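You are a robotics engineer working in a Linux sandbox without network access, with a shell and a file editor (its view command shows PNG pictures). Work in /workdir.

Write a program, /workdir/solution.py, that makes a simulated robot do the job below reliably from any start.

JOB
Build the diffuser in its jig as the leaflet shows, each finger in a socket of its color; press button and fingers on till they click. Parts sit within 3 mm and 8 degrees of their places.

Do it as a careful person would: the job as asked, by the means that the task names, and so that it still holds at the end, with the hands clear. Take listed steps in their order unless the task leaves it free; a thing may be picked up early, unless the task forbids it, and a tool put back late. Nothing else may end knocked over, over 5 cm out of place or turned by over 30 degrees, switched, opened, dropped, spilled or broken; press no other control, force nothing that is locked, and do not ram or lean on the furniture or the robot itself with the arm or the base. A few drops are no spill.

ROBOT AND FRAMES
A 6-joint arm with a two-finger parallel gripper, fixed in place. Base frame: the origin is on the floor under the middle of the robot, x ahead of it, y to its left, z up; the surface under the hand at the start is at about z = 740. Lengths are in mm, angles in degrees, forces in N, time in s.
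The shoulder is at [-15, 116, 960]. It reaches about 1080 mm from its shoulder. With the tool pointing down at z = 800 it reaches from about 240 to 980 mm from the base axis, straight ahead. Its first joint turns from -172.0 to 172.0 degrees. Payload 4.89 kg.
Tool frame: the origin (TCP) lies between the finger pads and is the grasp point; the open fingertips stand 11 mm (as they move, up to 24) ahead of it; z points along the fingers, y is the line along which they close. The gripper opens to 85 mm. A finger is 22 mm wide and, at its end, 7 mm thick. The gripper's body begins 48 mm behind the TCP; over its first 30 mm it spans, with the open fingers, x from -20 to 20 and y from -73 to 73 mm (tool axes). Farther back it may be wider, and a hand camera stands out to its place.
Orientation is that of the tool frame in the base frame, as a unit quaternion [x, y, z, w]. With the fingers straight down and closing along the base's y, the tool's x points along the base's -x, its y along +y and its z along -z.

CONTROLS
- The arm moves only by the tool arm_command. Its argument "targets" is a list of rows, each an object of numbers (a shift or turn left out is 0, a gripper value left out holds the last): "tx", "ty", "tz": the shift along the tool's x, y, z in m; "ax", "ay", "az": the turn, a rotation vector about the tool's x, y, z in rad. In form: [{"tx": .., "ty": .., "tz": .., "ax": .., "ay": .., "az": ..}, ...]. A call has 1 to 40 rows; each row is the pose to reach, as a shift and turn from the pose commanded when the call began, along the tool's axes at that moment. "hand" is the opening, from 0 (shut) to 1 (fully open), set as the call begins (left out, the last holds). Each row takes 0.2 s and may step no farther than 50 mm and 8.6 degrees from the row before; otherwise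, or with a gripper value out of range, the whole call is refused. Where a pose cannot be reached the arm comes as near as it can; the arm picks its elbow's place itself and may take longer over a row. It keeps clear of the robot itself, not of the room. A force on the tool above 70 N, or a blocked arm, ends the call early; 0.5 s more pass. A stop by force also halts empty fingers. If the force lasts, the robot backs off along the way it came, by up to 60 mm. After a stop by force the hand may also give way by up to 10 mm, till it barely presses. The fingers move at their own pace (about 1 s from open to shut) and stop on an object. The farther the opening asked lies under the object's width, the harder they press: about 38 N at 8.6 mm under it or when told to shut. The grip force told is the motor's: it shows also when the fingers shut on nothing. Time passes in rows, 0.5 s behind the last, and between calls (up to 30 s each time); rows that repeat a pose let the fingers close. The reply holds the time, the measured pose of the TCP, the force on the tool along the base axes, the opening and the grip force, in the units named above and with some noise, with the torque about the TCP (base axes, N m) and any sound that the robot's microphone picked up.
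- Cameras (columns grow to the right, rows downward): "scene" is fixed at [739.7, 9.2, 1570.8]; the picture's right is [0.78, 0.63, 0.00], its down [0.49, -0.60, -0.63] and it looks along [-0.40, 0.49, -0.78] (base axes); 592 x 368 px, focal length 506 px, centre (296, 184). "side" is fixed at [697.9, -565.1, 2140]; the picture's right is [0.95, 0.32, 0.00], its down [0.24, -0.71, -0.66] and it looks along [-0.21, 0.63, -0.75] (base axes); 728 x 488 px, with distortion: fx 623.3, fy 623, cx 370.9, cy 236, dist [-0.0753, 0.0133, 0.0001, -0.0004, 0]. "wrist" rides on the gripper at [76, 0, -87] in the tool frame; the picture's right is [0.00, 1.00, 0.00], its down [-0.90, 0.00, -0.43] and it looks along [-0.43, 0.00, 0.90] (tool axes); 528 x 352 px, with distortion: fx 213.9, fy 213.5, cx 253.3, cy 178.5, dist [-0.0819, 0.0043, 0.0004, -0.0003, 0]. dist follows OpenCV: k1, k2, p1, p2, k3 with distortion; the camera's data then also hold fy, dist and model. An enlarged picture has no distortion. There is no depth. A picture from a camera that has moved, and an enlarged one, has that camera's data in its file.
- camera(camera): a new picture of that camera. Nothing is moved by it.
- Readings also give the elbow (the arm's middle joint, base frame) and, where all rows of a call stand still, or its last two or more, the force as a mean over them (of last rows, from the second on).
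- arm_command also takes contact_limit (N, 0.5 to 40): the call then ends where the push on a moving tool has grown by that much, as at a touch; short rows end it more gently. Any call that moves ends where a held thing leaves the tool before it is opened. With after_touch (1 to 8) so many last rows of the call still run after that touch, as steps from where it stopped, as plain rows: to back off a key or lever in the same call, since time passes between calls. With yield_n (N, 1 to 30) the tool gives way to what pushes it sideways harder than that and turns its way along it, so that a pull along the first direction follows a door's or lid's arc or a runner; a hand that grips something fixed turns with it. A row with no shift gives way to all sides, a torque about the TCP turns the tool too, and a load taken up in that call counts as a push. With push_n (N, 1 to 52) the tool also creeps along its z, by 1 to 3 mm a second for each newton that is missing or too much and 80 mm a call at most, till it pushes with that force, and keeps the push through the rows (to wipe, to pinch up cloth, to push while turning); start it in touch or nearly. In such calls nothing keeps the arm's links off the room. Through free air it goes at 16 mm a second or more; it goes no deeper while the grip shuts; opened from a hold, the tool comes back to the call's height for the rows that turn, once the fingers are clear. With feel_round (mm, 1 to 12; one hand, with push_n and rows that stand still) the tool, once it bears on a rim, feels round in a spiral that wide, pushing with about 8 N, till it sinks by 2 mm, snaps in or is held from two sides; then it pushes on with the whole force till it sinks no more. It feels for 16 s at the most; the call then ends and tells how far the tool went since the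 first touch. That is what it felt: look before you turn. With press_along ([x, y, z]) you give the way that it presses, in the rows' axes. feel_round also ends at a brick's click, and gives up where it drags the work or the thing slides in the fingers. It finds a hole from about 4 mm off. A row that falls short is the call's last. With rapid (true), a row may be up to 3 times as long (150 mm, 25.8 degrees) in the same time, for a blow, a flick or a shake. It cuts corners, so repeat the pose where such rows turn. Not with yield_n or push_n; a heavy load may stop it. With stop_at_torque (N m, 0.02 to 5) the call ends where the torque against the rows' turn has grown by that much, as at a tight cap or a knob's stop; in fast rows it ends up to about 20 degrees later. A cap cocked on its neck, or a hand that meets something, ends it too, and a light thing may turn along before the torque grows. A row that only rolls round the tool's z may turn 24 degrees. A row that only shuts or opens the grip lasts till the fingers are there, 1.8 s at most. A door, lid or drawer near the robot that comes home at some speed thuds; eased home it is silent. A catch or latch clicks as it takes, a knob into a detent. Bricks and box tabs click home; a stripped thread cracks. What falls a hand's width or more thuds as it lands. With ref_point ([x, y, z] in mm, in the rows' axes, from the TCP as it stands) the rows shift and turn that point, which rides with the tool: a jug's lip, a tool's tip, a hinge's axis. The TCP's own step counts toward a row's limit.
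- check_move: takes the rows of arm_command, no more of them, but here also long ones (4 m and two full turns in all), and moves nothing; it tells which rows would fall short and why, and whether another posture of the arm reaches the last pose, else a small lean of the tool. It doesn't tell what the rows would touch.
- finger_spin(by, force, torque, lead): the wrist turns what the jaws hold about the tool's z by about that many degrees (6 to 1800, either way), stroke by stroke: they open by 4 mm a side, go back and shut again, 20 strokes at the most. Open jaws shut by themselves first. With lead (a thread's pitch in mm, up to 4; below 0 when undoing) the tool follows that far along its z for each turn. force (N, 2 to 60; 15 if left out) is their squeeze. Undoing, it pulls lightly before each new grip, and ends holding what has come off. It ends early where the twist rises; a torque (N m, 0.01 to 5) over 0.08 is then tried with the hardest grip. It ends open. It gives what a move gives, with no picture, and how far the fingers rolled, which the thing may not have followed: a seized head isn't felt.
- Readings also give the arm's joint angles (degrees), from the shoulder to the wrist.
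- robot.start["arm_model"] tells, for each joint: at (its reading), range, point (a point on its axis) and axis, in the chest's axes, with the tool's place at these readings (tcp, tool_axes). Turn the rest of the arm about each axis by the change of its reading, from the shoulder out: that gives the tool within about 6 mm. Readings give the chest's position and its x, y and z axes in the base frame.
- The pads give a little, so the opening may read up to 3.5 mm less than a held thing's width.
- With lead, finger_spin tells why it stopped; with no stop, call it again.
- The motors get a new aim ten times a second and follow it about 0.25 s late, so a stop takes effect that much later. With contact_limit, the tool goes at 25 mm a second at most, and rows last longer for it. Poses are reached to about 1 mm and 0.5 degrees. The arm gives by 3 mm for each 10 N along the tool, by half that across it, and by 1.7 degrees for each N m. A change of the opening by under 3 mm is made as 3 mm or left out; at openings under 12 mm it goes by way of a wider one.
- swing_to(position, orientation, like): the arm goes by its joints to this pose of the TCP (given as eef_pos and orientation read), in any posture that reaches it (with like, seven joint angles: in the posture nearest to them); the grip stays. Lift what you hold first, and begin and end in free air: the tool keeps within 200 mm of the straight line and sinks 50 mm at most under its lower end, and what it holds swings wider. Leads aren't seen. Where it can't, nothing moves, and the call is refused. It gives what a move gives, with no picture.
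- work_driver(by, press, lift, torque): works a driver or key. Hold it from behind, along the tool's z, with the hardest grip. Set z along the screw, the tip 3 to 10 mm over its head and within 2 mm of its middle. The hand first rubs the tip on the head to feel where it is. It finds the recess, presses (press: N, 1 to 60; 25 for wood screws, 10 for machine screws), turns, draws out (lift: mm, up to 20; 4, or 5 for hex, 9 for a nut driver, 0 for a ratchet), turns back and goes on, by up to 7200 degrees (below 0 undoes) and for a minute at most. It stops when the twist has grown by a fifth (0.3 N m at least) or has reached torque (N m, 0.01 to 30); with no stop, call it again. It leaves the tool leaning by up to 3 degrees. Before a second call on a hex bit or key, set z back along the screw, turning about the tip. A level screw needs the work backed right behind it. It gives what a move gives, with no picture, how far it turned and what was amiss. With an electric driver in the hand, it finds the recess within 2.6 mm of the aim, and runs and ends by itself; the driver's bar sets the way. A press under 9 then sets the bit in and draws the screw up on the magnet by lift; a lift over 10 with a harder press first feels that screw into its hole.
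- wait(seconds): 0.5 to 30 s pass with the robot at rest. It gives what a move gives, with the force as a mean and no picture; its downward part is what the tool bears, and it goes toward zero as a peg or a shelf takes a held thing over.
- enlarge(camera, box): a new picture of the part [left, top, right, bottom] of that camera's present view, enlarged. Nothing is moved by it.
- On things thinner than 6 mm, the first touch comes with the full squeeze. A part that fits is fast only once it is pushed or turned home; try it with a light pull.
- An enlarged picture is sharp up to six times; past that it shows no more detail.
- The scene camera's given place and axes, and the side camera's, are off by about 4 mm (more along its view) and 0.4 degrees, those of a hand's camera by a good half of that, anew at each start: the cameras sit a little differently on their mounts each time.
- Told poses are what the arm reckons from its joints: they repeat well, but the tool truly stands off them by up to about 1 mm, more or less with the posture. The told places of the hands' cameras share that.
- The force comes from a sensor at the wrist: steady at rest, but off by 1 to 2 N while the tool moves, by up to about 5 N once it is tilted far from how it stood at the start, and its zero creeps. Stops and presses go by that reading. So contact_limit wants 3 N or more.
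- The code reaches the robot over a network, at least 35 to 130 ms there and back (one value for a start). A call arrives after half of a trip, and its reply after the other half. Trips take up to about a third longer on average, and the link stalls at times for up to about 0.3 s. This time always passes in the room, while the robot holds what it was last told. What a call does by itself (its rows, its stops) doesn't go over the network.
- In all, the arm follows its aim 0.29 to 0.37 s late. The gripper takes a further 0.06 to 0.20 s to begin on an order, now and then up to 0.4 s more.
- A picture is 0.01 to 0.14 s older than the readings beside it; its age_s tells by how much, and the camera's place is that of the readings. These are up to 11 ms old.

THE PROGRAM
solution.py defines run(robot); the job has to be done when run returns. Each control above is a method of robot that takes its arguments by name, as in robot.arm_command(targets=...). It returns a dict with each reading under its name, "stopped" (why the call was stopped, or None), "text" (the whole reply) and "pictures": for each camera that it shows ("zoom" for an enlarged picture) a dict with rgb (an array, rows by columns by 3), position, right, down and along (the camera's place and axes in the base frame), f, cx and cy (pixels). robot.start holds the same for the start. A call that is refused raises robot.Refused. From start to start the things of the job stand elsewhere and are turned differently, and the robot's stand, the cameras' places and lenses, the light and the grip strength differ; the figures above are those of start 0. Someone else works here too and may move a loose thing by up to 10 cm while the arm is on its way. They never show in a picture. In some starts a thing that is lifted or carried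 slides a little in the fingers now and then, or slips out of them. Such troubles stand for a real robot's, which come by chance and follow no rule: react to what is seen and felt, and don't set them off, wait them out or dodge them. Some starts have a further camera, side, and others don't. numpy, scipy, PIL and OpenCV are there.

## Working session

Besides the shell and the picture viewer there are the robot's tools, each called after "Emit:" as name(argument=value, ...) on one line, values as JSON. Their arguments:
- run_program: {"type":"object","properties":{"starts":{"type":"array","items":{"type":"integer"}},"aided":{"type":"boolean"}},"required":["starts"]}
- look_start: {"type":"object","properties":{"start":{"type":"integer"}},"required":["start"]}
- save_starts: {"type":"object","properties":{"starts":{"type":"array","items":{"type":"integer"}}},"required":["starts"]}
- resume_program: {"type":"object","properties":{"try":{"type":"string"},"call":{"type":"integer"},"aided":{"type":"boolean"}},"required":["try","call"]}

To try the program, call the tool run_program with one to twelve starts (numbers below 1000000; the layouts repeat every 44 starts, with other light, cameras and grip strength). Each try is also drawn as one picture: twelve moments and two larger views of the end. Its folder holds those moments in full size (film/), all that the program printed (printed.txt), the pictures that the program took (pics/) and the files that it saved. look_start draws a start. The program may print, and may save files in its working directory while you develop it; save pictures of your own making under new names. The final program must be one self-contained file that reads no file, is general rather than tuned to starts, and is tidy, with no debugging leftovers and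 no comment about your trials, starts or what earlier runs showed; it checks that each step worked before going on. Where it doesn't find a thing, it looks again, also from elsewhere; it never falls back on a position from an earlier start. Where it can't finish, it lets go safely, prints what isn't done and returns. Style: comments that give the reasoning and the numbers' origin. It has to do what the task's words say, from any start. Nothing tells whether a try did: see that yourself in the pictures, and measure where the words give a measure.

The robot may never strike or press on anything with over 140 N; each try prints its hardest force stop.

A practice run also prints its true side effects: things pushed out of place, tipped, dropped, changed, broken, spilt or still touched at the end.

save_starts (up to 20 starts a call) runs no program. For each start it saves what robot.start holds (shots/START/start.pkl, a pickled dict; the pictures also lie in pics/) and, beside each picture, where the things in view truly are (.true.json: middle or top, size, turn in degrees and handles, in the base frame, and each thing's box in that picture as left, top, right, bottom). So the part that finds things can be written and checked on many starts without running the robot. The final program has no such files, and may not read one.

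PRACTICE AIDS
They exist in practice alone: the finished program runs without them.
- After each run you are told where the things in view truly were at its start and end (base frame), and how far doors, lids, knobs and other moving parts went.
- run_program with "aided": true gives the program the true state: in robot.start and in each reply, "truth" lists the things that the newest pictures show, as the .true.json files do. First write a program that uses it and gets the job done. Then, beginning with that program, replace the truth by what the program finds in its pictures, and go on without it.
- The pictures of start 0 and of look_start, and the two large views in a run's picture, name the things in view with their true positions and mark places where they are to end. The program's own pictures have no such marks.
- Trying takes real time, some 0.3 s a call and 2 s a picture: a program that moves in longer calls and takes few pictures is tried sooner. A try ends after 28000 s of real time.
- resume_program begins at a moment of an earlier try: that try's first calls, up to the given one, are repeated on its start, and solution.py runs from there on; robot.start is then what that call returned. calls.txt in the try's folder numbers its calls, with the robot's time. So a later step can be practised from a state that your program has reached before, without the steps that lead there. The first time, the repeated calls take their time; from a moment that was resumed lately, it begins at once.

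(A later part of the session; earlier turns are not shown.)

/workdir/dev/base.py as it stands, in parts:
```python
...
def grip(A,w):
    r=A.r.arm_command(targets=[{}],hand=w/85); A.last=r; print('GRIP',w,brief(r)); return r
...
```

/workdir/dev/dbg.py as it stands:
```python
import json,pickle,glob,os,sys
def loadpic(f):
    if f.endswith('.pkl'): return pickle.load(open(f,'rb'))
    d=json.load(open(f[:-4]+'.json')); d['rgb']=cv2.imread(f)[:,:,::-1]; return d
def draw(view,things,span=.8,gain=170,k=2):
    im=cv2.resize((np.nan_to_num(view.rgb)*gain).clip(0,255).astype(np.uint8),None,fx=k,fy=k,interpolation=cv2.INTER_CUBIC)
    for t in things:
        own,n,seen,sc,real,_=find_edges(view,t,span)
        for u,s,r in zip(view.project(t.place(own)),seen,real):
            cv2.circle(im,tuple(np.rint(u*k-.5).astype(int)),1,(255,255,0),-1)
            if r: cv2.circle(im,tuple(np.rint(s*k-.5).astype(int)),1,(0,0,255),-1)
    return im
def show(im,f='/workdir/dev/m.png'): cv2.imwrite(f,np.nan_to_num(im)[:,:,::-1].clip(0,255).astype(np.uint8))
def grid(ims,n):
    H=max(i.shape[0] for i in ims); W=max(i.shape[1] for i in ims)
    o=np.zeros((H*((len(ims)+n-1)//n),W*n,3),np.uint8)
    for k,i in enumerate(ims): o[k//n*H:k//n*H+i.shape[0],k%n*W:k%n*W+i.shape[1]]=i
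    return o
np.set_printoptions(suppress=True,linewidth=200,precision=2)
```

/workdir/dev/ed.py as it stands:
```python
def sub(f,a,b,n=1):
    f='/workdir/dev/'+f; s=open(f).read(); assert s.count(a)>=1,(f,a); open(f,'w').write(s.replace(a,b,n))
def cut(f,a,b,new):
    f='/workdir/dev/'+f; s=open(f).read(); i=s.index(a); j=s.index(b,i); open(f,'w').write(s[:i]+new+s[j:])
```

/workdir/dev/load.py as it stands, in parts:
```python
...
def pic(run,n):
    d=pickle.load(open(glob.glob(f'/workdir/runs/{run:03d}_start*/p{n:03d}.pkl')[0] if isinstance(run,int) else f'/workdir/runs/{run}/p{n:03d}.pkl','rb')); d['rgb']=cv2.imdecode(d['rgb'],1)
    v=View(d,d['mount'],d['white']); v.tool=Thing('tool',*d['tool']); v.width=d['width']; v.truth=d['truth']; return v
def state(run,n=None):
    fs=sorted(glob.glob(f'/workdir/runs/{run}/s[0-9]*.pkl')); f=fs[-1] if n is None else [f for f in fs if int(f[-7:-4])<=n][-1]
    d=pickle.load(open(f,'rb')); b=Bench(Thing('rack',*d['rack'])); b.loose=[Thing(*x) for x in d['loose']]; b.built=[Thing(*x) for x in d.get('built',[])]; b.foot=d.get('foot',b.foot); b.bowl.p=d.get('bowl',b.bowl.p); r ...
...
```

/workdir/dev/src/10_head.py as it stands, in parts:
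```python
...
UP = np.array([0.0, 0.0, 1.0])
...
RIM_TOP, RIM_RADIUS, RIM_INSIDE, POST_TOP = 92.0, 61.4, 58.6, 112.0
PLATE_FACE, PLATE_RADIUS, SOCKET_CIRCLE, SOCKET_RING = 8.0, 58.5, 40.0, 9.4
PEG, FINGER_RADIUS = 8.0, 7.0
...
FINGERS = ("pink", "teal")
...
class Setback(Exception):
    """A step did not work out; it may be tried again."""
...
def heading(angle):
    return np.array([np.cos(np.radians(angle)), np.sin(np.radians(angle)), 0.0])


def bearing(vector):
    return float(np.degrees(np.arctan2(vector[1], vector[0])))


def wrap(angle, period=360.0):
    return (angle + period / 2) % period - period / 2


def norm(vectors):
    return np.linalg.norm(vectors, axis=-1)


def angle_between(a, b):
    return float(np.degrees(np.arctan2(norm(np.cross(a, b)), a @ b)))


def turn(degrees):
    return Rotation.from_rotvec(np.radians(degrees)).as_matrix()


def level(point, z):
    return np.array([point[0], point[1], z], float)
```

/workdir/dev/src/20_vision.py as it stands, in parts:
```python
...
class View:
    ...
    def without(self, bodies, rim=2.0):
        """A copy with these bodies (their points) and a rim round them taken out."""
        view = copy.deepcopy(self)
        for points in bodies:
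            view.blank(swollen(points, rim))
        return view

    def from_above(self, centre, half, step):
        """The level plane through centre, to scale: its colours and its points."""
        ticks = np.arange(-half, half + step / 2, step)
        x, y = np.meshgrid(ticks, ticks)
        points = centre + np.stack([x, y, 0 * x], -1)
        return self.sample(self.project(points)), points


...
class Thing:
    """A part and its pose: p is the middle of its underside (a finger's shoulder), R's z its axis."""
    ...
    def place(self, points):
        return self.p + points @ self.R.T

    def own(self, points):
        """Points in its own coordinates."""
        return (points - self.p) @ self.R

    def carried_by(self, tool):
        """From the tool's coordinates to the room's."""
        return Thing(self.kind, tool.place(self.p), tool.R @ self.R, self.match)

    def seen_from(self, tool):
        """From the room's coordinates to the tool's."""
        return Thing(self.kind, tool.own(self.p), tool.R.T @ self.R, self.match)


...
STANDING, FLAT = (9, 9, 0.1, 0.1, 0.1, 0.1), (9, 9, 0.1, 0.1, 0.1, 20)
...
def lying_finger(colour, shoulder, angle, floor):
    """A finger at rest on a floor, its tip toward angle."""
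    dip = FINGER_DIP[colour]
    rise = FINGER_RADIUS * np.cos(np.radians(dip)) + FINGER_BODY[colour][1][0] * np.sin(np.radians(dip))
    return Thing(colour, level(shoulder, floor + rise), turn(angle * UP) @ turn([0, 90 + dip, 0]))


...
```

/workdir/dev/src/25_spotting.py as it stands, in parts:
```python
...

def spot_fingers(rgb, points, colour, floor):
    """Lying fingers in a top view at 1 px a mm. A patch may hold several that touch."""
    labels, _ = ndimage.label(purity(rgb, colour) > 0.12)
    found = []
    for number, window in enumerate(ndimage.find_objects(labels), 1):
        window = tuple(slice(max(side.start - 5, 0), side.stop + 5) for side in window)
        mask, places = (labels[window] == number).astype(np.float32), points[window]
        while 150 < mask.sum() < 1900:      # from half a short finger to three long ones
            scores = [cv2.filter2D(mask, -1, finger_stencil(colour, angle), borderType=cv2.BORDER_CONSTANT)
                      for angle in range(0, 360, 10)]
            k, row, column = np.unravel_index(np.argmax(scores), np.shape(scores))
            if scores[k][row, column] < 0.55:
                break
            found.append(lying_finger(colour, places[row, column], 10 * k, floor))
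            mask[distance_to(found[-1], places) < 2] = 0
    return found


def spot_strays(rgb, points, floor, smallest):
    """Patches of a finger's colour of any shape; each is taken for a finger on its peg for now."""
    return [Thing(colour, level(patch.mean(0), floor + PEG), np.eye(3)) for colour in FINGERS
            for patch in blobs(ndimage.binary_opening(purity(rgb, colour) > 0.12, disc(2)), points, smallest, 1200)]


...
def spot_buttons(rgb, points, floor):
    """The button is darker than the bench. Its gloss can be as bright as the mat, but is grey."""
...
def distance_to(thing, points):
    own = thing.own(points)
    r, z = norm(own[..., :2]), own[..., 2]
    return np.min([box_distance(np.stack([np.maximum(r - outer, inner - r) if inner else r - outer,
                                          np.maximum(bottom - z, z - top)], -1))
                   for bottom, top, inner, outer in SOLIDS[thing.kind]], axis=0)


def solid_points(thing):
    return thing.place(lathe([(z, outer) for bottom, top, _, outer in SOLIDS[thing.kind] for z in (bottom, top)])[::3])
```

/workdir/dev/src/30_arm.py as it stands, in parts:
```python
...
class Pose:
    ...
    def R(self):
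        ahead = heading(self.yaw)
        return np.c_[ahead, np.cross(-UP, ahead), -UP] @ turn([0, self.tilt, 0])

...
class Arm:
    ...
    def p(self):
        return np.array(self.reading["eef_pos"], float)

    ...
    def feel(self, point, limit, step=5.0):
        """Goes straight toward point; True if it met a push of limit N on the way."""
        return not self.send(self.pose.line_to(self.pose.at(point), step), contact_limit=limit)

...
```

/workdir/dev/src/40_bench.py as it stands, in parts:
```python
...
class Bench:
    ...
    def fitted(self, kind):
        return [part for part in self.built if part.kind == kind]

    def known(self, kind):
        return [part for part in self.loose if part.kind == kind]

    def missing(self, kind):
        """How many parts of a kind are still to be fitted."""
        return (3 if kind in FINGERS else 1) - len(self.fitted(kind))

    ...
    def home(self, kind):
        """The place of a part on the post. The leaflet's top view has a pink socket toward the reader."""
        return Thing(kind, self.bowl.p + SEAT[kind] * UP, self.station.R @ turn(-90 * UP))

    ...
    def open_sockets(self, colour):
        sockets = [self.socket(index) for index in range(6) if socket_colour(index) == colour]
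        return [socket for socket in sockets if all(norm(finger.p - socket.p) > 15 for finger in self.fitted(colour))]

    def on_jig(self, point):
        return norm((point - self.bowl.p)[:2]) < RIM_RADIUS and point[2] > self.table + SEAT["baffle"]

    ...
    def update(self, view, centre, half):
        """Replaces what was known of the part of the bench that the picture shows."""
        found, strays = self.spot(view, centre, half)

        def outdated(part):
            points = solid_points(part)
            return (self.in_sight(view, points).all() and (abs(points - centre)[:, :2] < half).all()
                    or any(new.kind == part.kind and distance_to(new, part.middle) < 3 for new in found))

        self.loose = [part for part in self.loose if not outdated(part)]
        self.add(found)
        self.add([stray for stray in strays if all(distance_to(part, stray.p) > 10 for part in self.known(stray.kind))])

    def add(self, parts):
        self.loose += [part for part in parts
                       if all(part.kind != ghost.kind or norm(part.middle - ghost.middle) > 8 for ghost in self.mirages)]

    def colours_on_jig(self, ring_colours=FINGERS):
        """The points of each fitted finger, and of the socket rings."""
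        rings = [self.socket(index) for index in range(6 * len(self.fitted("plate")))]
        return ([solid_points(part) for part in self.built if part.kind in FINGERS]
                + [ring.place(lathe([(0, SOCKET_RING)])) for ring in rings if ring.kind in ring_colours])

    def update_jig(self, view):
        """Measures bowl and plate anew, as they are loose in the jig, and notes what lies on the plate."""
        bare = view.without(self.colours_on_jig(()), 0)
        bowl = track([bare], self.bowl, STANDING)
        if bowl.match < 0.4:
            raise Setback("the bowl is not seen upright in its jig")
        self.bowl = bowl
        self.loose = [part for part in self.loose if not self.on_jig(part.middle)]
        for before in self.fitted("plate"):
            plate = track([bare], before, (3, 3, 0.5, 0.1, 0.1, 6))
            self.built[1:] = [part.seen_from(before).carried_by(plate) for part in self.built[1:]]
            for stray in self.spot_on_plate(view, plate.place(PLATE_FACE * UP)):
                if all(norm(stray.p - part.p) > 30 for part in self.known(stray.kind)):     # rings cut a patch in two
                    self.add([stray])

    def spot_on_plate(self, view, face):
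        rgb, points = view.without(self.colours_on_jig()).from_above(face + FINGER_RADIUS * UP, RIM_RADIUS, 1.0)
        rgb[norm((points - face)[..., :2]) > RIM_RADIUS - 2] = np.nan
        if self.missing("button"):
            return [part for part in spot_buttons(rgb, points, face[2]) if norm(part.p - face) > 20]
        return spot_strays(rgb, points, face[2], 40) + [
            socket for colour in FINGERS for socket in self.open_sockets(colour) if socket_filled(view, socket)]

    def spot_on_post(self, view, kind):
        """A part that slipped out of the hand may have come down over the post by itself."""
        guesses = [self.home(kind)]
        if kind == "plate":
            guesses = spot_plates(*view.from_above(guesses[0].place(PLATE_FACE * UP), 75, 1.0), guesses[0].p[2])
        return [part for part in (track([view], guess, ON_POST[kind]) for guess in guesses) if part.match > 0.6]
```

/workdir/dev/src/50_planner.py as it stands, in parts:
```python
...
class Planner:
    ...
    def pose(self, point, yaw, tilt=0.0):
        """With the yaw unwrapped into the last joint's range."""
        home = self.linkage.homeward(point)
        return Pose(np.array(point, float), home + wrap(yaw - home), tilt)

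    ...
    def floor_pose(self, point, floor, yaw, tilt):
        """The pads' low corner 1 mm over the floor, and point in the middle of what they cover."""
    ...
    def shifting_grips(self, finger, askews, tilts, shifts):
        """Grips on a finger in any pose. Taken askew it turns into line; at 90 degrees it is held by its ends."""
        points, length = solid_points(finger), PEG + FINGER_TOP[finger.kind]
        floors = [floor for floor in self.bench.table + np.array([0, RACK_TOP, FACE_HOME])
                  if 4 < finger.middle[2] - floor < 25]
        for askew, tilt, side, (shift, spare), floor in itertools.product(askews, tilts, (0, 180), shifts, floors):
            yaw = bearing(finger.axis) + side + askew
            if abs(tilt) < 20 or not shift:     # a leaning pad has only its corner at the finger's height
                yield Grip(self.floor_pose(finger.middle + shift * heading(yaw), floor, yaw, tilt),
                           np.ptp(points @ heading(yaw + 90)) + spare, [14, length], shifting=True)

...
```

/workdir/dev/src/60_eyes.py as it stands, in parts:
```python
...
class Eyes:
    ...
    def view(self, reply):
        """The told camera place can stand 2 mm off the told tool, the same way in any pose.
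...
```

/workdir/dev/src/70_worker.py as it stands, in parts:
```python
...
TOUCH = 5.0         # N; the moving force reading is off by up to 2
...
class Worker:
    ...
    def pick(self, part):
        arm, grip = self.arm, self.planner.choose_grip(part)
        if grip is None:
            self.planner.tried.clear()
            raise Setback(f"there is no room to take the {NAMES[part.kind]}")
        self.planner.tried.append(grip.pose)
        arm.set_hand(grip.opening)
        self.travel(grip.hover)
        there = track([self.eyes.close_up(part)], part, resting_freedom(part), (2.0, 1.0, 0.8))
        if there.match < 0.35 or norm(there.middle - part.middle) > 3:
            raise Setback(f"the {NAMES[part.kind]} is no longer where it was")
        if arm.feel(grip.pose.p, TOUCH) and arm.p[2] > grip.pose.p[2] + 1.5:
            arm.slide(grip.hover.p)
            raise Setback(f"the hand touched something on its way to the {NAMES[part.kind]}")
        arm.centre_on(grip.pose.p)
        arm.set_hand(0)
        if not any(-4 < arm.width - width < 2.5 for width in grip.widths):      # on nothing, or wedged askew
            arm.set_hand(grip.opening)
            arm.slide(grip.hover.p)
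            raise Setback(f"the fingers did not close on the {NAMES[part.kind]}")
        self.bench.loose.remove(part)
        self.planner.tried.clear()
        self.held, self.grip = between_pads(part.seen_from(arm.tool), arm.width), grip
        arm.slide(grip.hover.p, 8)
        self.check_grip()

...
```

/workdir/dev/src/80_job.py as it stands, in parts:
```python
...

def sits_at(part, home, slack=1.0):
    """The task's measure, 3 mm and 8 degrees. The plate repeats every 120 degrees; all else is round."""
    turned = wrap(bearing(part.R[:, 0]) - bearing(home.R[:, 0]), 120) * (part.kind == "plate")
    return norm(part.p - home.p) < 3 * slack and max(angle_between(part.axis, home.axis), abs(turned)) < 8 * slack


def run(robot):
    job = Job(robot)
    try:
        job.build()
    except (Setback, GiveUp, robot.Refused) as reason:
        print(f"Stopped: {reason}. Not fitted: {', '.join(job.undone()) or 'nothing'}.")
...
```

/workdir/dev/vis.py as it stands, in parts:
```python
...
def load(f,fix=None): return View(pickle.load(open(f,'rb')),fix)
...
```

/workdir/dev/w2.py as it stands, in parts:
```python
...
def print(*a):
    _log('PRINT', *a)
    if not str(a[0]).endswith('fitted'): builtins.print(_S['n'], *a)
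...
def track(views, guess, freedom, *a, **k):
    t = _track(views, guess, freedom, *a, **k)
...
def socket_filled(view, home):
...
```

```bash
cd /workdir/dev; cat ed.py; sed -n 60,100p load.py; grep -h -A12 "grip G(.*open [345][0-9] shift" ../runs/01[3456]*/log.txt | grep "grip G\|'hand': 0.0\|PRINT\|left the" | sed 's/  */ /g' | cut -c1-170
```

```text
def sub(f,a,b,n=1):
    f='/workdir/dev/'+f; s=open(f).read(); assert s.count(a)>=1,(f,a); open(f,'w').write(s.replace(a,b,n))
def cut(f,a,b,new):
    f='/workdir/dev/'+f; s=open(f).read(); i=s.index(a); j=s.index(b,i); open(f,'w').write(s[:i]+new+s[j:])
[339 545.0] grip G(P([475.74 350.27 765.39] 48 0.0) open 41 shift way [ 0. 0. 27.])
[345 558.5] . {'hand': 0.0} [476.2, 350.3, 765.0] F [-0.1, 0.4, 0.4] w 33.3 25.9 []
[171 267.8] grip G(P([581. 534.46 765.35] 348 0.0) open 51 shift way [ 0. 0. 28.])
[177 279.7] . {'hand': 0.0} [580.7, 534.6, 764.9] F [-0.3, 0.2, 0.8] w 43.9 41.5 []
[261 437.7] grip G(P([596.52 501.43 766.56] 309 -13.0) open 35 shift way [ 0. 0. 27.])
[269 456.9] . {'hand': 0.0} [592.0, 504.2, 766.4] F [-9.5, 5.6, 1.8] w 16.0 29.1 []
[318 547.0] grip G(P([646.73 531.06 766.56] 289 -13.0) open 41 shift way [ 0. 0. 27.])
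[323 557.4] . {'hand': 0.0} [646.7, 531.2, 766.3] F [0.7, 0.8, 1.0] w 33.2 28.5 []
[124 208.2] grip G(P([440.62 414.96 765.05] 171 0.0) open 41 shift way [ 0. 0. 28.])
[131 219.8] . {'hand': 0.0} [438.9, 418.1, 764.8] F [-4.2, 7.0, 0.1] w 14.0 36.4 []
[180 304.0] grip G(P([485.14 455.48 766.07] 310 -6.0) open 52 shift way [ 0. 0. 28.])
[188 319.2] . {'hand': 0.0} [484.0, 455.2, 765.8] F [0.1, 0.0, 0.0] w 44.0 36.4 []
[145 238.0] grip G(P([416.15 321.75 764.8 ] 72 0.0) open 31 shift way [ 0. 0. 28.])
[153 251.7] . {'hand': 0.0} [416.8, 321.5, 764.5] F [0.2, 0.2, 0.1] w 14.0 24.5 []
[201 345.5] grip G(P([414.77 464.09 766.66] 306 -13.0) open 50 shift way [ 0. 0. 28.])
[206 364.2] . {'hand': 0.0} [411.1, 467.1, 767.1] F [-10.3, 8.6, 2.6] w 25.4 24.5 []
[207 365.7] . {} [414.7, 463.4, 794.4] F [0.9, -0.7, -0.3] w 0.0 19.5 ['stopped in row 5: the held thing left the tool; the commanded pose is now the measured one']
[209 369.9] PRINT trying again: the long finger slipped out of the hand
[216 379.8] grip G(P([436.79 442.02 776.8 ] 265 0.0) open 54 shift way [ 0. 0. 28.])
[221 388.9] . {'hand': 0.0} [436.9, 442.1, 777.0] F [0.2, -0.1, 0.3] w 44.1 24.4 []
[452 740.5] grip G(P([578.86 380.55 776.72] 177 0.0) open 43 shift way [ 0. 0. 27.])
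[459 752.3] . {'hand': 0.0} [579.1, 380.5, 777.2] F [-0.9, 0.7, 1.1] w 32.9 23.9 []
[202 301.6] grip G(P([437.15 675.16 853.43] 392 -13.0) open 51 shift way [ 0. 0. 28.])
[209 314.8] . {'hand': 0.0} [439.6, 675.6, 861.7] F [-0.3, -1.4, 2.0] w 0.0 14.3 ['stopped in row 1: the held thing left the tool; the commanded pose is now the measured 
[211 320.4] PRINT trying again: the fingers did not close on the long finger
[278 430.4] grip G(P([520.02 533.55 776.58] 375 0.0) open 54 shift way [ 0. 0. 28.])
[283 440.0] . {'hand': 0.0} [520.1, 533.7, 776.6] F [-0.4, -0.8, 0.2] w 43.9 24.1 []
[326 514.7] grip G(P([491.68 725.46 853.43] 63 -13.0) open 55 shift way [ 0. 0. 28.])
[331 530.5] . {'hand': 0.0} [492.0, 726.1, 854.5] F [-0.1, -1.2, 3.7] w 42.9 23.8 []
[332 532.8] . {} [491.2, 725.4, 868.6] F [-0.5, -1.2, -0.1] w 13.5 0.8 ['stopped in row 3: the held thing left the tool; the commanded pose is now the measured one']
[334 536.5] PRINT trying again: the long finger slipped out of the hand
[351 557.6] grip G(P([492.48 717.03 851.58] 238 0.0) open 54 shift way [ 0. 0. 29.])
[356 570.3] . {'hand': 0.0} [492.6, 717.2, 851.3] F [-0.5, -1.1, 1.0] w 43.9 23.8 []
[534 880.1] grip G(P([380.3 688.93 766.43] 176 -13.0) open 37 shift way [-20. 1. 28.])
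[542 896.4] . {'hand': 0.0} [377.6, 687.5, 766.5] F [-5.2, -3.9, -0.6] w 12.9 23.5 []
[597 986.7] grip G(P([438.71 686.25 851.58] 218 0.0) open 55 shift way [ 0. 0. 29.])
[602 993.8] . {'hand': 0.0} [438.7, 686.7, 851.0] F [0.7, -1.1, -0.4] w 43.9 23.7 []
[274 410.8] grip G(P([511.95 563.23 853.67] 342 -32.0) open 54 shift way [ 0. 0. 29.])
[280 424.8] . {'hand': 0.0} [511.8, 563.0, 854.1] F [-0.3, -1.4, 1.4] w 43.9 38.5 []
[284 442.8] . {'hand': 0.0} [306.7, 407.4, 920.1] F [-0.3, 0.7, 0.5] w 0.0 32.3 []
[286 447.3] PRINT trying again: the long finger slipped out of the hand
[329 512.1] grip G(P([487.44 512.83 852.52] 245 -6.0) open 41 shift way [ 0. 0. 28.])
[337 526.3] . {'hand': 0.0} [488.1, 512.1, 853.4] F [1.1, -1.4, 3.0] w 13.9 39.7 []
[563 903.7] grip G(P([470.34 339.77 766.36] 237 -13.0) open 38 shift way [ 0. 0. 27.])
[568 914.0] . {'hand': 0.0} [467.4, 336.5, 765.6] F [-1.2, -1.3, 1.1] w 0.0 28.8 ['stopped in row 1: the held thing left the tool; the commanded pose is now the measured 
[570 918.9] PRINT trying again: the fingers did not close on the short finger
[573 923.6] grip G(P([472.1 342.88 765.52] 54 6.0) open 38 shift way [ 0. 0. 27.])
[577 936.9] . {'hand': 0.0} [472.1, 343.4, 765.5] F [-0.2, -0.4, 1.4] w 32.9 40.0 []
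[169 255.3] grip G(P([698.8 558.43 764.6 ] 97 0.0) open 54 shift way [ 0. 0. 28.])
[174 266.6] . {'hand': 0.0} [698.7, 558.6, 765.3] F [-0.6, -0.1, 0.0] w 44.2 28.5 []
[271 426.8] grip G(P([447.61 390.67 764.6 ] 286 0.0) open 54 shift way [ 0. 0. 28.])
[276 434.6] . {'hand': 0.0} [447.8, 391.1, 764.8] F [-0.3, 0.0, -0.1] w 44.2 28.8 []
[411 660.9] grip G(P([553.22 589.66 852.62] 358 -6.0) open 38 shift way [ 0. 0. 28.])
[416 678.6] . {'hand': 0.0} [553.3, 590.3, 853.4] F [-0.6, -0.2, 1.8] w 32.6 29.0 []
```

```bash
cd /workdir/dev; cat > /tmp/e.py <<'EOF'
exec(open('/workdir/dev/ed.py').read())
cut('src/40_bench.py', '    def update_jig', '    def spot_on_post', '''    def update_jig(self, view):
        """Measures bowl and plate anew, as they are loose in the jig, and notes what lies on the plate."""
        bare = view.without(self.colours_on_jig(()), 0)
        bowl = track([bare], self.bowl, STANDING)
        if bowl.match < 0.4:
            raise Setback("the bowl is not seen upright in its jig")
        self.bowl = Thing("bowl", level(bowl.p, self.table), self.bowl.R)
        self.loose = [part for part in self.loose if not self.on_jig(part.middle)]
        for before in self.fitted("plate"):
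            seen = track([bare], before, (3, 3, 0.5, 0.1, 0.1, 6))
            if seen.match < 0.4:
                raise Setback("the face plate is not seen in the bowl")
            plate = Thing("plate", level(seen.p, before.p[2]), turn(bearing(seen.R[:, 0]) * UP))
            self.built[1:] = [plate] + [part.seen_from(before).carried_by(plate) for part in self.built[2:]]
            self.spot_on_plate(view, plate.place(PLATE_FACE * UP))

    def spot_on_plate(self, view, face):
        def top_view(explained):
            rgb, points = view.without(explained).from_above(face + FINGER_RADIUS * UP, RIM_RADIUS, 1.0)
            rgb[norm((points - face)[..., :2]) > RIM_RADIUS - 2] = np.nan
            return rgb, points

        if self.missing("button"):
            buttons = spot_buttons(*top_view(self.colours_on_jig()), face[2])
            return self.add([part for part in buttons if norm(part.p - face) > 20])
        # A socket's ring alone is too small to pass for a lying finger.
        lying = [part for colour in FINGERS for part in spot_fingers(*top_view(self.colours_on_jig(())), colour, face[2])]
        self.add(lying)
        self.add_strays([socket for colour in FINGERS for socket in self.open_sockets(colour) if socket_filled(view, socket)]
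                        + spot_strays(*top_view(self.colours_on_jig() + [solid_points(part) for part in lying]), face[2], 40))

''')
sub('src/40_bench.py', '''        self.add([stray for stray in strays if all(distance_to(part, stray.p) > 10 for part in self.known(stray.kind))])
''', '''        self.add_strays(strays)
''')
sub('src/40_bench.py', '''    def colours_on_jig(''', '''    def add_strays(self, strays):
        """Colour close to a known finger is a piece of that finger."""
        for stray in strays:
            if all(distance_to(part, stray.p) > 12 for part in self.known(stray.kind)):
                self.add([stray])

    def colours_on_jig(''')
sub('src/70_worker.py', '''        if arm.feel(grip.pose.p, TOUCH) and arm.p[2] > grip.pose.p[2] + 1.5:
''', '''        # The pads may come down on a sheet of card beside the part; they still reach under its middle then.
        if arm.feel(grip.pose.p, TOUCH) and arm.p[2] > grip.pose.p[2] + 3.5:
''')
sub('src/50_planner.py', '''        for askew, tilt, side, (shift, spare), floor in''', '''        low = level(finger.middle, min(finger.place(np.outer((-PEG, length - PEG), UP))[:, 2]) - 1)     # both ends need cover
        for askew, tilt, side, (shift, spare), floor in''')
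sub('src/50_planner.py', 'self.floor_pose(finger.middle + shift * heading(yaw), floor, yaw, tilt)', 'self.floor_pose(low + shift * heading(yaw), floor, yaw, tilt)')
cut('src/80_job.py', 'def sits_at', 'def run', '''def sits_at(part, home, slack=1.0):
    """The task's measure, 3 mm and 8 degrees. The plate repeats every 120 degrees; all else is round.

    A picture from above tells height only by size, to about 3 mm, so that is allowed for.
    """
    turned = wrap(bearing(part.R[:, 0]) - bearing(home.R[:, 0]), 120) * (part.kind == "plate")
    return (norm((part.p - home.p) * [1, 1, 0.5]) < 3 * slack
            and max(angle_between(part.axis, home.axis), abs(turned)) < 8 * slack)


''')
EOF
python3 /tmp/e.py
cat > t18.py <<'EOF'
import sys; exec(open('/workdir/dev/load.py').read())
np.set_printoptions(suppress=True, precision=1, linewidth=200)
for run,ns in (('016_start46',(144,151,184,197,213,321,336,343,490,497,575,592)),('016_start47',None),('016_start52',None),('016_start45',None)):
    if ns is None:
        ns=[int(l[1:4]) for l in open(f'/workdir/runs/{run}/log.txt') if 'track <plate' in l and ' 81' in l[20:50]]; ns=sorted(set(ns))
    for n in ns:
        try: v=pic(run,n)
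        except Exception as e: continue
        b=state(run,n)
        if b.missing('button'): continue
        for t in b.built: t.R=Rotation.from_matrix(t.R).as_matrix()
        b.loose=[]; 
        try: b.update_jig(v)
        except Setback as e: print(run,n,e); continue
        tr=[(t['name'],b.station.own(np.array(t['centre'],float))[:2].round(),t['tilt']) for t in v.truth if 'finger' in t['name'] and t['centre'][2]>820 and t['centre'][2]<850 and (t['tilt']>5)]
        if tr or b.loose: print(run,n,[(p.kind,b.station.own(p.middle)[:2].round(),p.upright) for p in b.loose],'TRUE',tr)
EOF
python3 t18.py
```

```text
016_start46 144 [('pink', array([ -2., -40.]), np.False_)] TRUE [('long finger', array([ -3., -40.]), 93)]
016_start46 151 [('pink', array([ -2., -39.]), np.False_)] TRUE [('long finger', array([ -3., -40.]), 93)]
016_start46 184 [('pink', array([ -2., -39.]), np.False_)] TRUE [('long finger', array([ -3., -40.]), 93)]
016_start46 197 [('pink', array([ -1., -40.]), np.False_)] TRUE [('long finger', array([ -2., -39.]), 93)]
016_start46 213 [('pink', array([-10., -37.]), np.False_)] TRUE [('long finger', array([-11., -37.]), 91)]
016_start46 321 [('pink', array([-11., -38.]), np.False_), ('pink', array([ 6., 40.]), np.False_)] TRUE [('long finger', array([ 4., 41.]), 95), ('long finger', array([-11., -37.]), 91)]
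016_start46 336 [('pink', array([-11., -37.]), np.False_), ('pink', array([11., 40.]), np.False_)] TRUE [('long finger', array([ 9., 40.]), 92), ('long finger', array([-12., -37.]), 92)]
016_start46 343 [('pink', array([-11., -37.]), np.False_), ('pink', array([11., 40.]), np.False_)] TRUE [('long finger', array([ 9., 40.]), 92), ('long finger', array([-12., -37.]), 92)]
016_start46 490 [('pink', array([-11., -37.]), np.False_)] TRUE [('long finger', array([-12., -37.]), 92)]
016_start46 497 [('pink', array([-11., -37.]), np.False_)] TRUE [('long finger', array([-12., -37.]), 92)]
016_start46 575 [('pink', array([ -8., -19.]), np.False_)] TRUE [('long finger', array([ -8., -19.]), 95)]
016_start46 592 [('pink', array([ -7., -20.]), np.False_)] TRUE [('long finger', array([ -7., -20.]), 95)]
016_start47 269 [('pink', array([30., 37.]), np.False_)] TRUE [('long finger', array([28., 43.]), 87)]
016_start47 271 [('pink', array([31., 34.]), np.False_)] TRUE [('long finger', array([28., 43.]), 87)]
016_start47 324 [('pink', array([49., -1.]), np.False_)] TRUE [('long finger', array([50., -0.]), 95)]
016_start47 326 [('pink', array([50., -1.]), np.False_)] TRUE [('long finger', array([50., -0.]), 95)]
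016_start52 406 [('teal', array([-15.,  34.]), np.False_)] TRUE [('short finger', array([-15.,  34.]), 90)]
016_start52 408 [('teal', array([-15.,  34.]), np.False_)] TRUE [('short finger', array([-15.,  34.]), 90)]
```

```bash
cd /workdir/dev; cat > t19.py <<'EOF'
import sys; exec(open('/workdir/dev/load.py').read())
np.set_printoptions(suppress=True, precision=1, linewidth=200)
import inspect
_src=open('/workdir/dev/src/25_spotting.py').read()
i=_src.index('def spot_fingers'); j=_src.index('def spot_strays')
exec(_src[i:j].replace("found.append(lying_finger(colour, places[row, column], 10 * k, floor))","found.append(lying_finger(colour, places[row, column], 10 * k, floor)); found[-1].match=scores[k][row,column]"))
for run in sorted(glob.glob('/workdir/runs/01[56]_start*')):
    run=run.split('/')[-1]; out=[]
    ns=[int(l[1:4]) for l in open(f'/workdir/runs/{run}/log.txt') if 'finger fitted' in l]
    for n in ns:
        v=pic(run,n); b=state(run,n)
        for t in b.built: t.R=Rotation.from_matrix(t.R).as_matrix()
        last=b.built.pop(); b.loose=[]
        try: b.update_jig(v)
        except Setback as e: print(run,n,e); continue
        out.append([(p.kind[0],'up' if p.upright else 'ly',round(float(p.match),2),int(norm((p.p-last.p)[:2]))) for p in b.loose])
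    print(run,out)
for n in (144,213,321,336,575):
    run='016_start46'; v=pic(run,n); b=state(run,n); b.loose=[]
    for t in b.built: t.R=Rotation.from_matrix(t.R).as_matrix()
    b.update_jig(v); print([round(float(p.match),2) for p in b.loose])
EOF
python3 t19.py
```

```text
015_start44 [[('p', 'up', 0.0, 0)], [('p', 'ly', 0.62, 10)], [('p', 'ly', 0.63, 11)], [('t', 'up', 0.0, 0)], [('t', 'ly', 0.66, 11)], [('t', 'up', 0.0, 0)]]
015_start49 [[('p', 'up', 0.0, 0)], [('p', 'ly', 0.6, 8)], [('p', 'ly', 0.6, 8)], [('t', 'up', 0.0, 0)], [('t', 'ly', 0.64, 10)], [('t', 'up', 0.0, 0)]]
015_start52 []
015_start57 [[('p', 'up', 0.0, 0)], [('p', 'ly', 0.62, 12)], [('p', 'ly', 0.6, 11)], [('t', 'ly', 0.64, 10)], [('t', 'ly', 0.66, 11)], [('t', 'up', 0.0, 0)]]
015_start62 [[('p', 'up', 0.0, 0)], [('p', 'ly', 0.6, 10)], [('p', 'ly', 0.61, 9)], [('t', 'up', 0.0, 0)], [('t', 'ly', 0.64, 11)], [('t', 'ly', 0.65, 10)]]
015_start63 [[('p', 'up', 0.0, 0)], [('p', 'ly', 0.61, 9)], [('p', 'ly', 0.62, 11)], [('t', 'up', 0.0, 0)], [('t', 'ly', 0.66, 12)], [('t', 'up', 0.0, 0)]]
016_start45 [[('p', 'up', 0.0, 0)], [('p', 'ly', 0.6, 10)], [('p', 'ly', 0.61, 11)], [('t', 'up', 0.0, 0)], [('t', 'ly', 0.65, 11)], [('t', 'up', 0.0, 0)]]
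016_start46 [[('p', 'ly', 0.91, 65), ('p', 'ly', 0.6, 9)], [('p', 'ly', 0.89, 58), ('p', 'ly', 0.6, 9)], [('p', 'up', 0.0, 0)], [('t', 'up', 0.0, 2)]]
016_start47 [[('p', 'up', 0.0, 0)], [('p', 'ly', 0.63, 10)], [('p', 'ly', 0.62, 12)], [('t', 'up', 0.0, 0)], [('t', 'ly', 0.64, 11)], [('t', 'up', 0.0, 0)]]
016_start52 [[('p', 'up', 0.0, 0)], [('p', 'ly', 0.61, 9)], [('p', 'ly', 0.61, 10)], [('t', 'up', 0.0, 0)], [('t', 'ly', 0.65, 11)], [('t', 'up', 0.0, 0)]]
[0.88]
[0.91]
[0.88, 0.94]
[0.92, 0.89]
[0.87]
```

```bash
cd /workdir/dev; cat > /tmp/e.py <<'EOF'
exec(open('/workdir/dev/ed.py').read())
sub('src/25_spotting.py', 'def spot_fingers(rgb, points, colour, floor):', 'def spot_fingers(rgb, points, colour, floor, least=0.55):')
sub('src/25_spotting.py', 'if scores[k][row, column] < 0.55:', 'if scores[k][row, column] < least:')
sub('src/40_bench.py', '''        # A socket's ring alone is too small to pass for a lying finger.
        lying = [part for colour in FINGERS for part in spot_fingers(*top_view(self.colours_on_jig(())), colour, face[2])]
''', '''        # A lying finger fills nine tenths of its stencil; a ring with a finger standing in it, two thirds.
        with_rings = top_view(self.colours_on_jig(()))
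        lying = [part for colour in FINGERS for part in spot_fingers(*with_rings, colour, face[2], 0.76)]
''')
EOF
python3 /tmp/e.py
(cat wrap.py; echo "DROP_KINDS, DROP_MAX, DROP_P = ('baffle','plate','button'), 3, 0.5"; cat drop.py) > w2.py; ./mk.sh w2.py
```

```text
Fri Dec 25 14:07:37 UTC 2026
```

Emit:
run_program(starts=[48,50,51,53], aided=true)

```text
start 48: the program ran to its end; ended at 641 s after 389 calls; force stops 0; side effects: none; picture: runs/017_start48/film.png
truly, at the start (base frame, mm): air baffle middle [400.0, 658.0, 752.0], turned -54.0 degrees; face plate middle [474.0, 777.0, 751.0], turned -47.0 degrees; center button middle [341.0, 533.0, 749.0], turned 83.0 degrees; long finger middle [476.0, 439.0, 747.0], turned -135.0 degrees; long finger middle [510.0, 383.0, 747.0], turned -74.0 degrees; long finger middle [340.0, 614.0, 747.0], turned -77.0 degrees; short finger middle [672.0, 571.0, 747.0], turned 133.0 degrees; short finger middle [661.0, 637.0, 747.0], turned 94.0 degrees; short finger middle [353.0, 472.0, 747.0], turned -112.0 degrees; red gift box lid flap middle [520.0, 293.0, 741.0], turned to -0.0 degrees (shut 90.0, open 0.0); red gift box left lid wing middle [502.0, 158.0, 741.0], turned to 0.0 degrees (shut 90.0, open 0.0); red gift box lid middle [581.0, 232.0, 741.0], turned to -0.0 degrees (shut 90.0, open 0.0)
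truly, at the end (base frame, mm): air baffle middle [527.0, 626.0, 809.0], turned -49.0 degrees; face plate middle [527.0, 625.0, 830.0], turned -46.0 degrees; center button middle [527.0, 625.0, 850.0], turned 86.0 degrees; long finger middle [518.0, 664.0, 842.0], turned 37.0 degrees; long finger middle [498.0, 597.0, 842.0], turned 12.0 degrees; long finger middle [565.0, 614.0, 842.0], turned 35.0 degrees; short finger middle [489.0, 636.0, 836.0], turned -23.0 degrees; short finger middle [556.0, 652.0, 836.0], turned 13.0 degrees; short finger middle [537.0, 586.0, 836.0], turned 140.0 degrees; diffuser bowl middle [527.0, 625.0, 796.0], turned -45.0 degrees; red gift box lid flap middle [520.0, 293.0, 741.0], turned to -0.0 degrees (shut 90.0, open 0.0); lamp lens middle [249.0, 722.0, 753.0], turned -45.0 degrees; medium roller middle [300.0, 773.0, 771.0], turned -45.0 degrees; red gift box lid middle [581.0, 232.0, 741.0], turned to -0.0 degrees (shut 90.0, open 0.0); red gift box right lid wing middle [655.0, 311.0, 741.0], turned to 0.0 degrees (shut 90.0, open 0.0); red gift box left lid wing middle [502.0, 158.0, 741.0], turned to 0.0 degrees (shut 90.0, open 0.0)
truly, parts that move: red gift box lid flap turns from 90 (shut) to 0 (open) degrees: -0 at the start, -0 to -0 on the way, -0 at the end; red gift box left lid wing turns from 90 (shut) to 0 (open) degrees: 0 at the start, 0 to 0 on the way, 0 at the end; red gift box lid turns from 90 (shut) to 0 (open) degrees: -0 at the start, -0 to -0 on the way, -0 at the end; red gift box right lid wing turns from 90 (shut) to 0 (open) degrees: 0 at the start, 0 to 0 on the way, 0 at the end; red gift box right back ear turns from 90 (shut) to 0 (open) degrees: 0 at the start, 0 to 0 on the way, 0 at the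 end; red gift box back wall turns from 90 (shut) to 0 (open) degrees: -0 at the start, -0 to -0 on the way, -0 at the end
74 DROP button [-28. -84. 108.] tilt 0
78 trying again: the centre button slipped out of the hand

start 50: the program ran to its end; ended at 681 s after 414 calls; force stops 0; side effects: none; picture: runs/017_start50/film.png
truly, at the start (base frame, mm): air baffle middle [295.0, 468.0, 752.0], turned 71.0 degrees; face plate middle [318.0, 784.0, 751.0], turned -38.0 degrees; center button middle [354.0, 500.0, 749.0], turned 52.0 degrees; long finger middle [256.0, 694.0, 747.0], turned 162.0 degrees; long finger middle [447.0, 729.0, 747.0], turned -87.0 degrees; long finger middle [254.0, 611.0, 747.0], turned -108.0 degrees; short finger middle [232.0, 499.0, 747.0], turned 78.0 degrees; short finger middle [557.0, 589.0, 747.0], turned -152.0 degrees; short finger middle [257.0, 389.0, 747.0], turned -152.0 degrees; diffuser bowl middle [385.0, 626.0, 796.0], turned -45.0 degrees; lamp lens middle [108.0, 722.0, 753.0], turned -45.0 degrees; red gift box lid flap middle [379.0, 293.0, 741.0], turned to -0.0 degrees (shut 90.0, open 0.0)
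truly, at the end (base frame, mm): air baffle middle [386.0, 626.0, 809.0], turned 28.0 degrees; face plate middle [386.0, 625.0, 830.0], turned -46.0 degrees; center button middle [386.0, 625.0, 850.0], turned 49.0 degrees; long finger middle [424.0, 614.0, 842.0], turned 4.0 degrees; long finger middle [376.0, 664.0, 842.0], turned 104.0 degrees; long finger middle [357.0, 597.0, 842.0], turned 78.0 degrees; short finger middle [347.0, 636.0, 836.0], turned 137.0 degrees; short finger middle [396.0, 586.0, 836.0], turned 91.0 degrees; short finger middle [415.0, 653.0, 836.0], turned 31.0 degrees; diffuser bowl middle [386.0, 625.0, 796.0], turned -44.0 degrees; red gift box lid flap middle [379.0, 293.0, 741.0], turned to -0.0 degrees (shut 90.0, open 0.0); lamp lens middle [108.0, 722.0, 753.0], turned -45.0 degrees; medium roller middle [159.0, 773.0, 771.0], turned -45.0 degrees; red gift box lid middle [439.0, 232.0, 741.0], turned to -0.0 degrees (shut 90.0, open 0.0); red gift box right lid wing middle [514.0, 311.0, 741.0], turned to 0.0 degrees (shut 90.0, open 0.0); red gift box left lid wing middle [361.0, 158.0, 741.0], turned to 0.0 degrees (shut 90.0, open 0.0)
truly, parts that move: red gift box lid flap turns from 90 (shut) to 0 (open) degrees: -0 at the start, -0 to -0 on the way, -0 at the end; red gift box right lid wing turns from 90 (shut) to 0 (open) degrees: 0 at the start, 0 to 0 on the way, 0 at the end; red gift box right back ear turns from 90 (shut) to 0 (open) degrees: 0 at the start, 0 to 0 on the way, 0 at the end; red gift box lid turns from 90 (shut) to 0 (open) degrees: -0 at the start, -0 to -0 on the way, -0 at the end; red gift box back wall turns from 90 (shut) to 0 (open) degrees: -0 at the start, -0 to -0 on the way, -0 at the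 end; red gift box left lid wing turns from 90 (shut) to 0 (open) degrees: 0 at the start, 0 to 0 on the way, 0 at the end; red gift box left back ear turns from 90 (shut) to 0 (open) degrees: 0 at the start, 0 to 0 on the way, 0 at the end
40 DROP baffle [  32. -118.  106.] tilt 0
44 trying again: the air baffle slipped out of the hand
93 DROP button [ 50. -84. 105.] tilt 0
97 trying again: the centre button slipped out of the hand
109 DROP button [ 50. -84.  90.] tilt 0
113 trying again: the centre button slipped out of the hand
312 trying again: the short finger is no longer where it was

start 51: the program ran to its end; ended at 2656 s after 1492 calls; force stops 0; side effects: none; picture: runs/017_start51/film.png
truly, at the start (base frame, mm): air baffle middle [611.0, 635.0, 752.0], turned -55.0 degrees; face plate middle [388.0, 715.0, 751.0], turned -132.0 degrees; center button middle [327.0, 406.0, 749.0], turned -164.0 degrees; long finger middle [528.0, 358.0, 747.0], turned -13.0 degrees; long finger middle [573.0, 689.0, 747.0], turned 59.0 degrees; long finger middle [670.0, 547.0, 747.0], turned -180.0 degrees; short finger middle [324.0, 539.0, 747.0], turned 135.0 degrees; short finger middle [466.0, 478.0, 747.0], turned 105.0 degrees; short finger middle [415.0, 540.0, 747.0], turned 151.0 degrees; red gift box lid middle [545.0, 197.0, 741.0], turned to -0.0 degrees (shut 90.0, open 0.0); red gift box lid flap middle [485.0, 257.0, 741.0], turned to -0.0 degrees (shut 90.0, open 0.0); red gift box left lid wing middle [467.0, 123.0, 741.0], turned to 0.0 degrees (shut 90.0, open 0.0); red gift box back wall middle [609.0, 133.0, 741.0], turned to -0.0 degrees (shut 90.0, open 0.0); red gift box right lid wing middle [620.0, 276.0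, 741.0], turned to 0.0 degrees (shut 90.0, open 0.0); red gift box left back ear middle [526.0, 47.0, 741.0], turned to 0.0 degrees (shut 90.0, open 0.0); red gift box right back ear middle [696.0, 216.0, 741.0], turned to 0.0 degrees (shut 90.0, open 0.0)
truly, at the end (base frame, mm): air baffle middle [491.0, 590.0, 809.0], turned -58.0 degrees; face plate middle [417.0, 718.0, 751.0], turned -122.0 degrees; center button middle [327.0, 406.0, 749.0], turned -164.0 degrees; long finger middle [528.0, 358.0, 747.0], turned -13.0 degrees; long finger middle [573.0, 689.0, 747.0], turned 59.0 degrees; long finger middle [670.0, 547.0, 747.0], turned -180.0 degrees; short finger middle [324.0, 539.0, 747.0], turned 135.0 degrees; short finger middle [466.0, 478.0, 747.0], turned 105.0 degrees; short finger middle [415.0, 540.0, 747.0], turned 151.0 degrees; diffuser bowl middle [491.0, 590.0, 796.0], turned -45.0 degrees; red gift box lid flap middle [485.0, 257.0, 741.0], turned to -0.0 degrees (shut 90.0, open 0.0); lamp lens middle [214.0, 687.0, 753.0], turned -45.0 degrees; medium roller middle [265.0, 738.0, 771.0], turned -45.0 degrees; red gift box lid middle [545.0, 197.0, 741.0], turned to -0.0 degrees (shut 90.0, open 0.0); red gift box right lid wing middle [620.0, 276.0, 741.0], turned to 0.0 degrees (shut 90.0, open 0.0); red gift box left lid wing middle [467.0, 123.0, 741.0], turned to 0.0 degrees (shut 90.0, open 0.0)
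truly, parts that move: red gift box lid turns from 90 (shut) to 0 (open) degrees: -0 at the start, -0 to -0 on the way, -0 at the end; red gift box lid flap turns from 90 (shut) to 0 (open) degrees: -0 at the start, -0 to -0 on the way, -0 at the end; red gift box left lid wing turns from 90 (shut) to 0 (open) degrees: 0 at the start, 0 to 0 on the way, 0 at the end; red gift box back wall turns from 90 (shut) to 0 (open) degrees: -0 at the start, -0 to -0 on the way, -0 at the end; red gift box right lid wing turns from 90 (shut) to 0 (open) degrees: 0 at the start, 0 to 0 on the way, 0 at the end; red gift box left back ear turns from 90 (shut) to 0 (open) degrees: 0 at the start, 0 to 0 on the way, 0 at the end; red gift box right back ear turns from 90 (shut) to 0 (open) degrees: 0 at the start, 0 to 0 on the way, 0 at the end; red gift box right side turns from 90 (shut) to 0 (open) degrees: -0 at the start, -0 to -0 on the way, -0 at the end
42 DROP baffle [ 53. 115.  89.] tilt 0
46 trying again: the air baffle slipped out of the hand
81 DROP plate [-65.   4. 131.] tilt 0
85 trying again: the face plate slipped out of the hand
244 trying again: no face plate was recognised from close by
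400 trying again: no face plate was recognised from close by
572 trying again: no face plate was recognised from close by
728 trying again: no face plate was recognised from close by
884 trying again: no face plate was recognised from close by
1056 trying again: no face plate was recognised from close by
1212 trying again: no face plate was recognised from close by
1367 trying again: no face plate was recognised from close by
1491 trying again: no face plate was recognised from close by
1491 Stopped: a step failed ten times. Not fitted: face plate, centre button, long finger, long finger, long finger, short finger, short finger, short finger.

start 53: the program ran to its end; ended at 766 s after 441 calls; force stops 0; side effects: none; picture: runs/017_start53/film.png
truly, at the start (base frame, mm): air baffle middle [351.0, 568.0, 752.0], turned 158.0 degrees; face plate middle [332.0, 795.0, 751.0], turned -35.0 degrees; center button middle [680.0, 600.0, 749.0], turned 124.0 degrees; long finger middle [612.0, 483.0, 747.0], turned -58.0 degrees; long finger middle [260.0, 658.0, 747.0], turned -157.0 degrees; long finger middle [386.0, 423.0, 747.0], turned 8.0 degrees; short finger middle [411.0, 493.0, 747.0], turned 4.0 degrees; short finger middle [582.0, 650.0, 747.0], turned 58.0 degrees; short finger middle [589.0, 705.0, 747.0], turned 141.0 degrees; red gift box left back ear middle [491.0, 153.0, 741.0], turned to 0.0 degrees (shut 90.0, open 0.0); red gift box left side middle [556.0, 87.0, 741.0], turned to -0.0 degrees (shut 90.0, open 0.0); red gift box back wall middle [574.0, 239.0, 741.0], turned to -0.0 degrees (shut 90.0, open 0.0); red gift box left lid wing middle [432.0, 229.0, 741.0], turned to 0.0 degrees (shut 90.0, open 0.0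); red gift box middle [641.0, 172.0, 741.0], turned 45.0 degrees; red gift box lid middle [510.0, 303.0, 741.0], turned to -0.0 degrees (shut 90.0, open 0.0); red gift box left front ear middle [622.0, 22.0, 741.0], turned to -0.0 degrees (shut 90.0, open 0.0)
truly, at the end (base frame, mm): air baffle middle [456.0, 696.0, 809.0], turned 157.0 degrees; face plate middle [456.0, 696.0, 830.0], turned -43.0 degrees; center button middle [456.0, 696.0, 850.0], turned 136.0 degrees; long finger middle [444.0, 734.0, 842.0], turned -94.0 degrees; long finger middle [495.0, 686.0, 842.0], turned 30.0 degrees; long finger middle [429.0, 666.0, 842.0], turned -159.0 degrees; short finger middle [468.0, 657.0, 836.0], turned -107.0 degrees; short finger middle [417.0, 705.0, 836.0], turned -19.0 degrees; short finger middle [483.0, 725.0, 836.0], turned 39.0 degrees; diffuser bowl middle [456.0, 696.0, 796.0], turned -40.0 degrees; red gift box lid flap middle [450.0, 363.0, 741.0], turned to -0.0 degrees (shut 90.0, open 0.0); lamp lens middle [179.0, 793.0, 753.0], turned -45.0 degrees; medium roller middle [229.0, 844.0, 771.0], turned -45.0 degrees; red gift box lid middle [510.0, 303.0, 741.0], turned to -0.0 degrees (shut 90.0, open 0.0); red gift box right lid wing middle [584.0, 382.0, 741.0], turned to 0.0 degrees (shut 90.0, open 0.0); red gift box left lid wing middle [432.0, 229.0, 741.0], turned to 0.0 degrees (shut 90.0, open 0.0)
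truly, parts that move: red gift box left back ear turns from 90 (shut) to 0 (open) degrees: 0 at the start, 0 to 0 on the way, 0 at the end; red gift box left side turns from 90 (shut) to 0 (open) degrees: -0 at the start, -0 to -0 on the way, -0 at the end; red gift box back wall turns from 90 (shut) to 0 (open) degrees: -0 at the start, -0 to -0 on the way, -0 at the end; red gift box left lid wing turns from 90 (shut) to 0 (open) degrees: 0 at the start, 0 to 0 on the way, 0 at the end; red gift box lid turns from 90 (shut) to 0 (open) degrees: -0 at the start, -0 to -0 on the way, -0 at the end; red gift box left front ear turns from 90 (shut) to 0 (open) degrees: -0 at the start, -0 to -0 on the way, -0 at the end; red gift box right lid wing turns from 90 (shut) to 0 (open) degrees: 0 at the start, 0 to 0 on the way, 0 at the end; red gift box lid flap turns from 90 (shut) to 0 (open) degrees: -0 at the start, -0 to -0 on the way, -0 at the end
40 DROP baffle [  16. -165.   89.] tilt 0
44 trying again: the air baffle slipped out of the hand
56 DROP baffle [  17. -165.   89.] tilt 0
60 trying again: the air baffle slipped out of the hand
105 trying again: the centre button is no longer where it was
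116 DROP button [ -0.  -1. 142.] tilt 0
120 trying again: the centre button slipped out of the hand
394 trying again: the short finger slipped out of the hand
```

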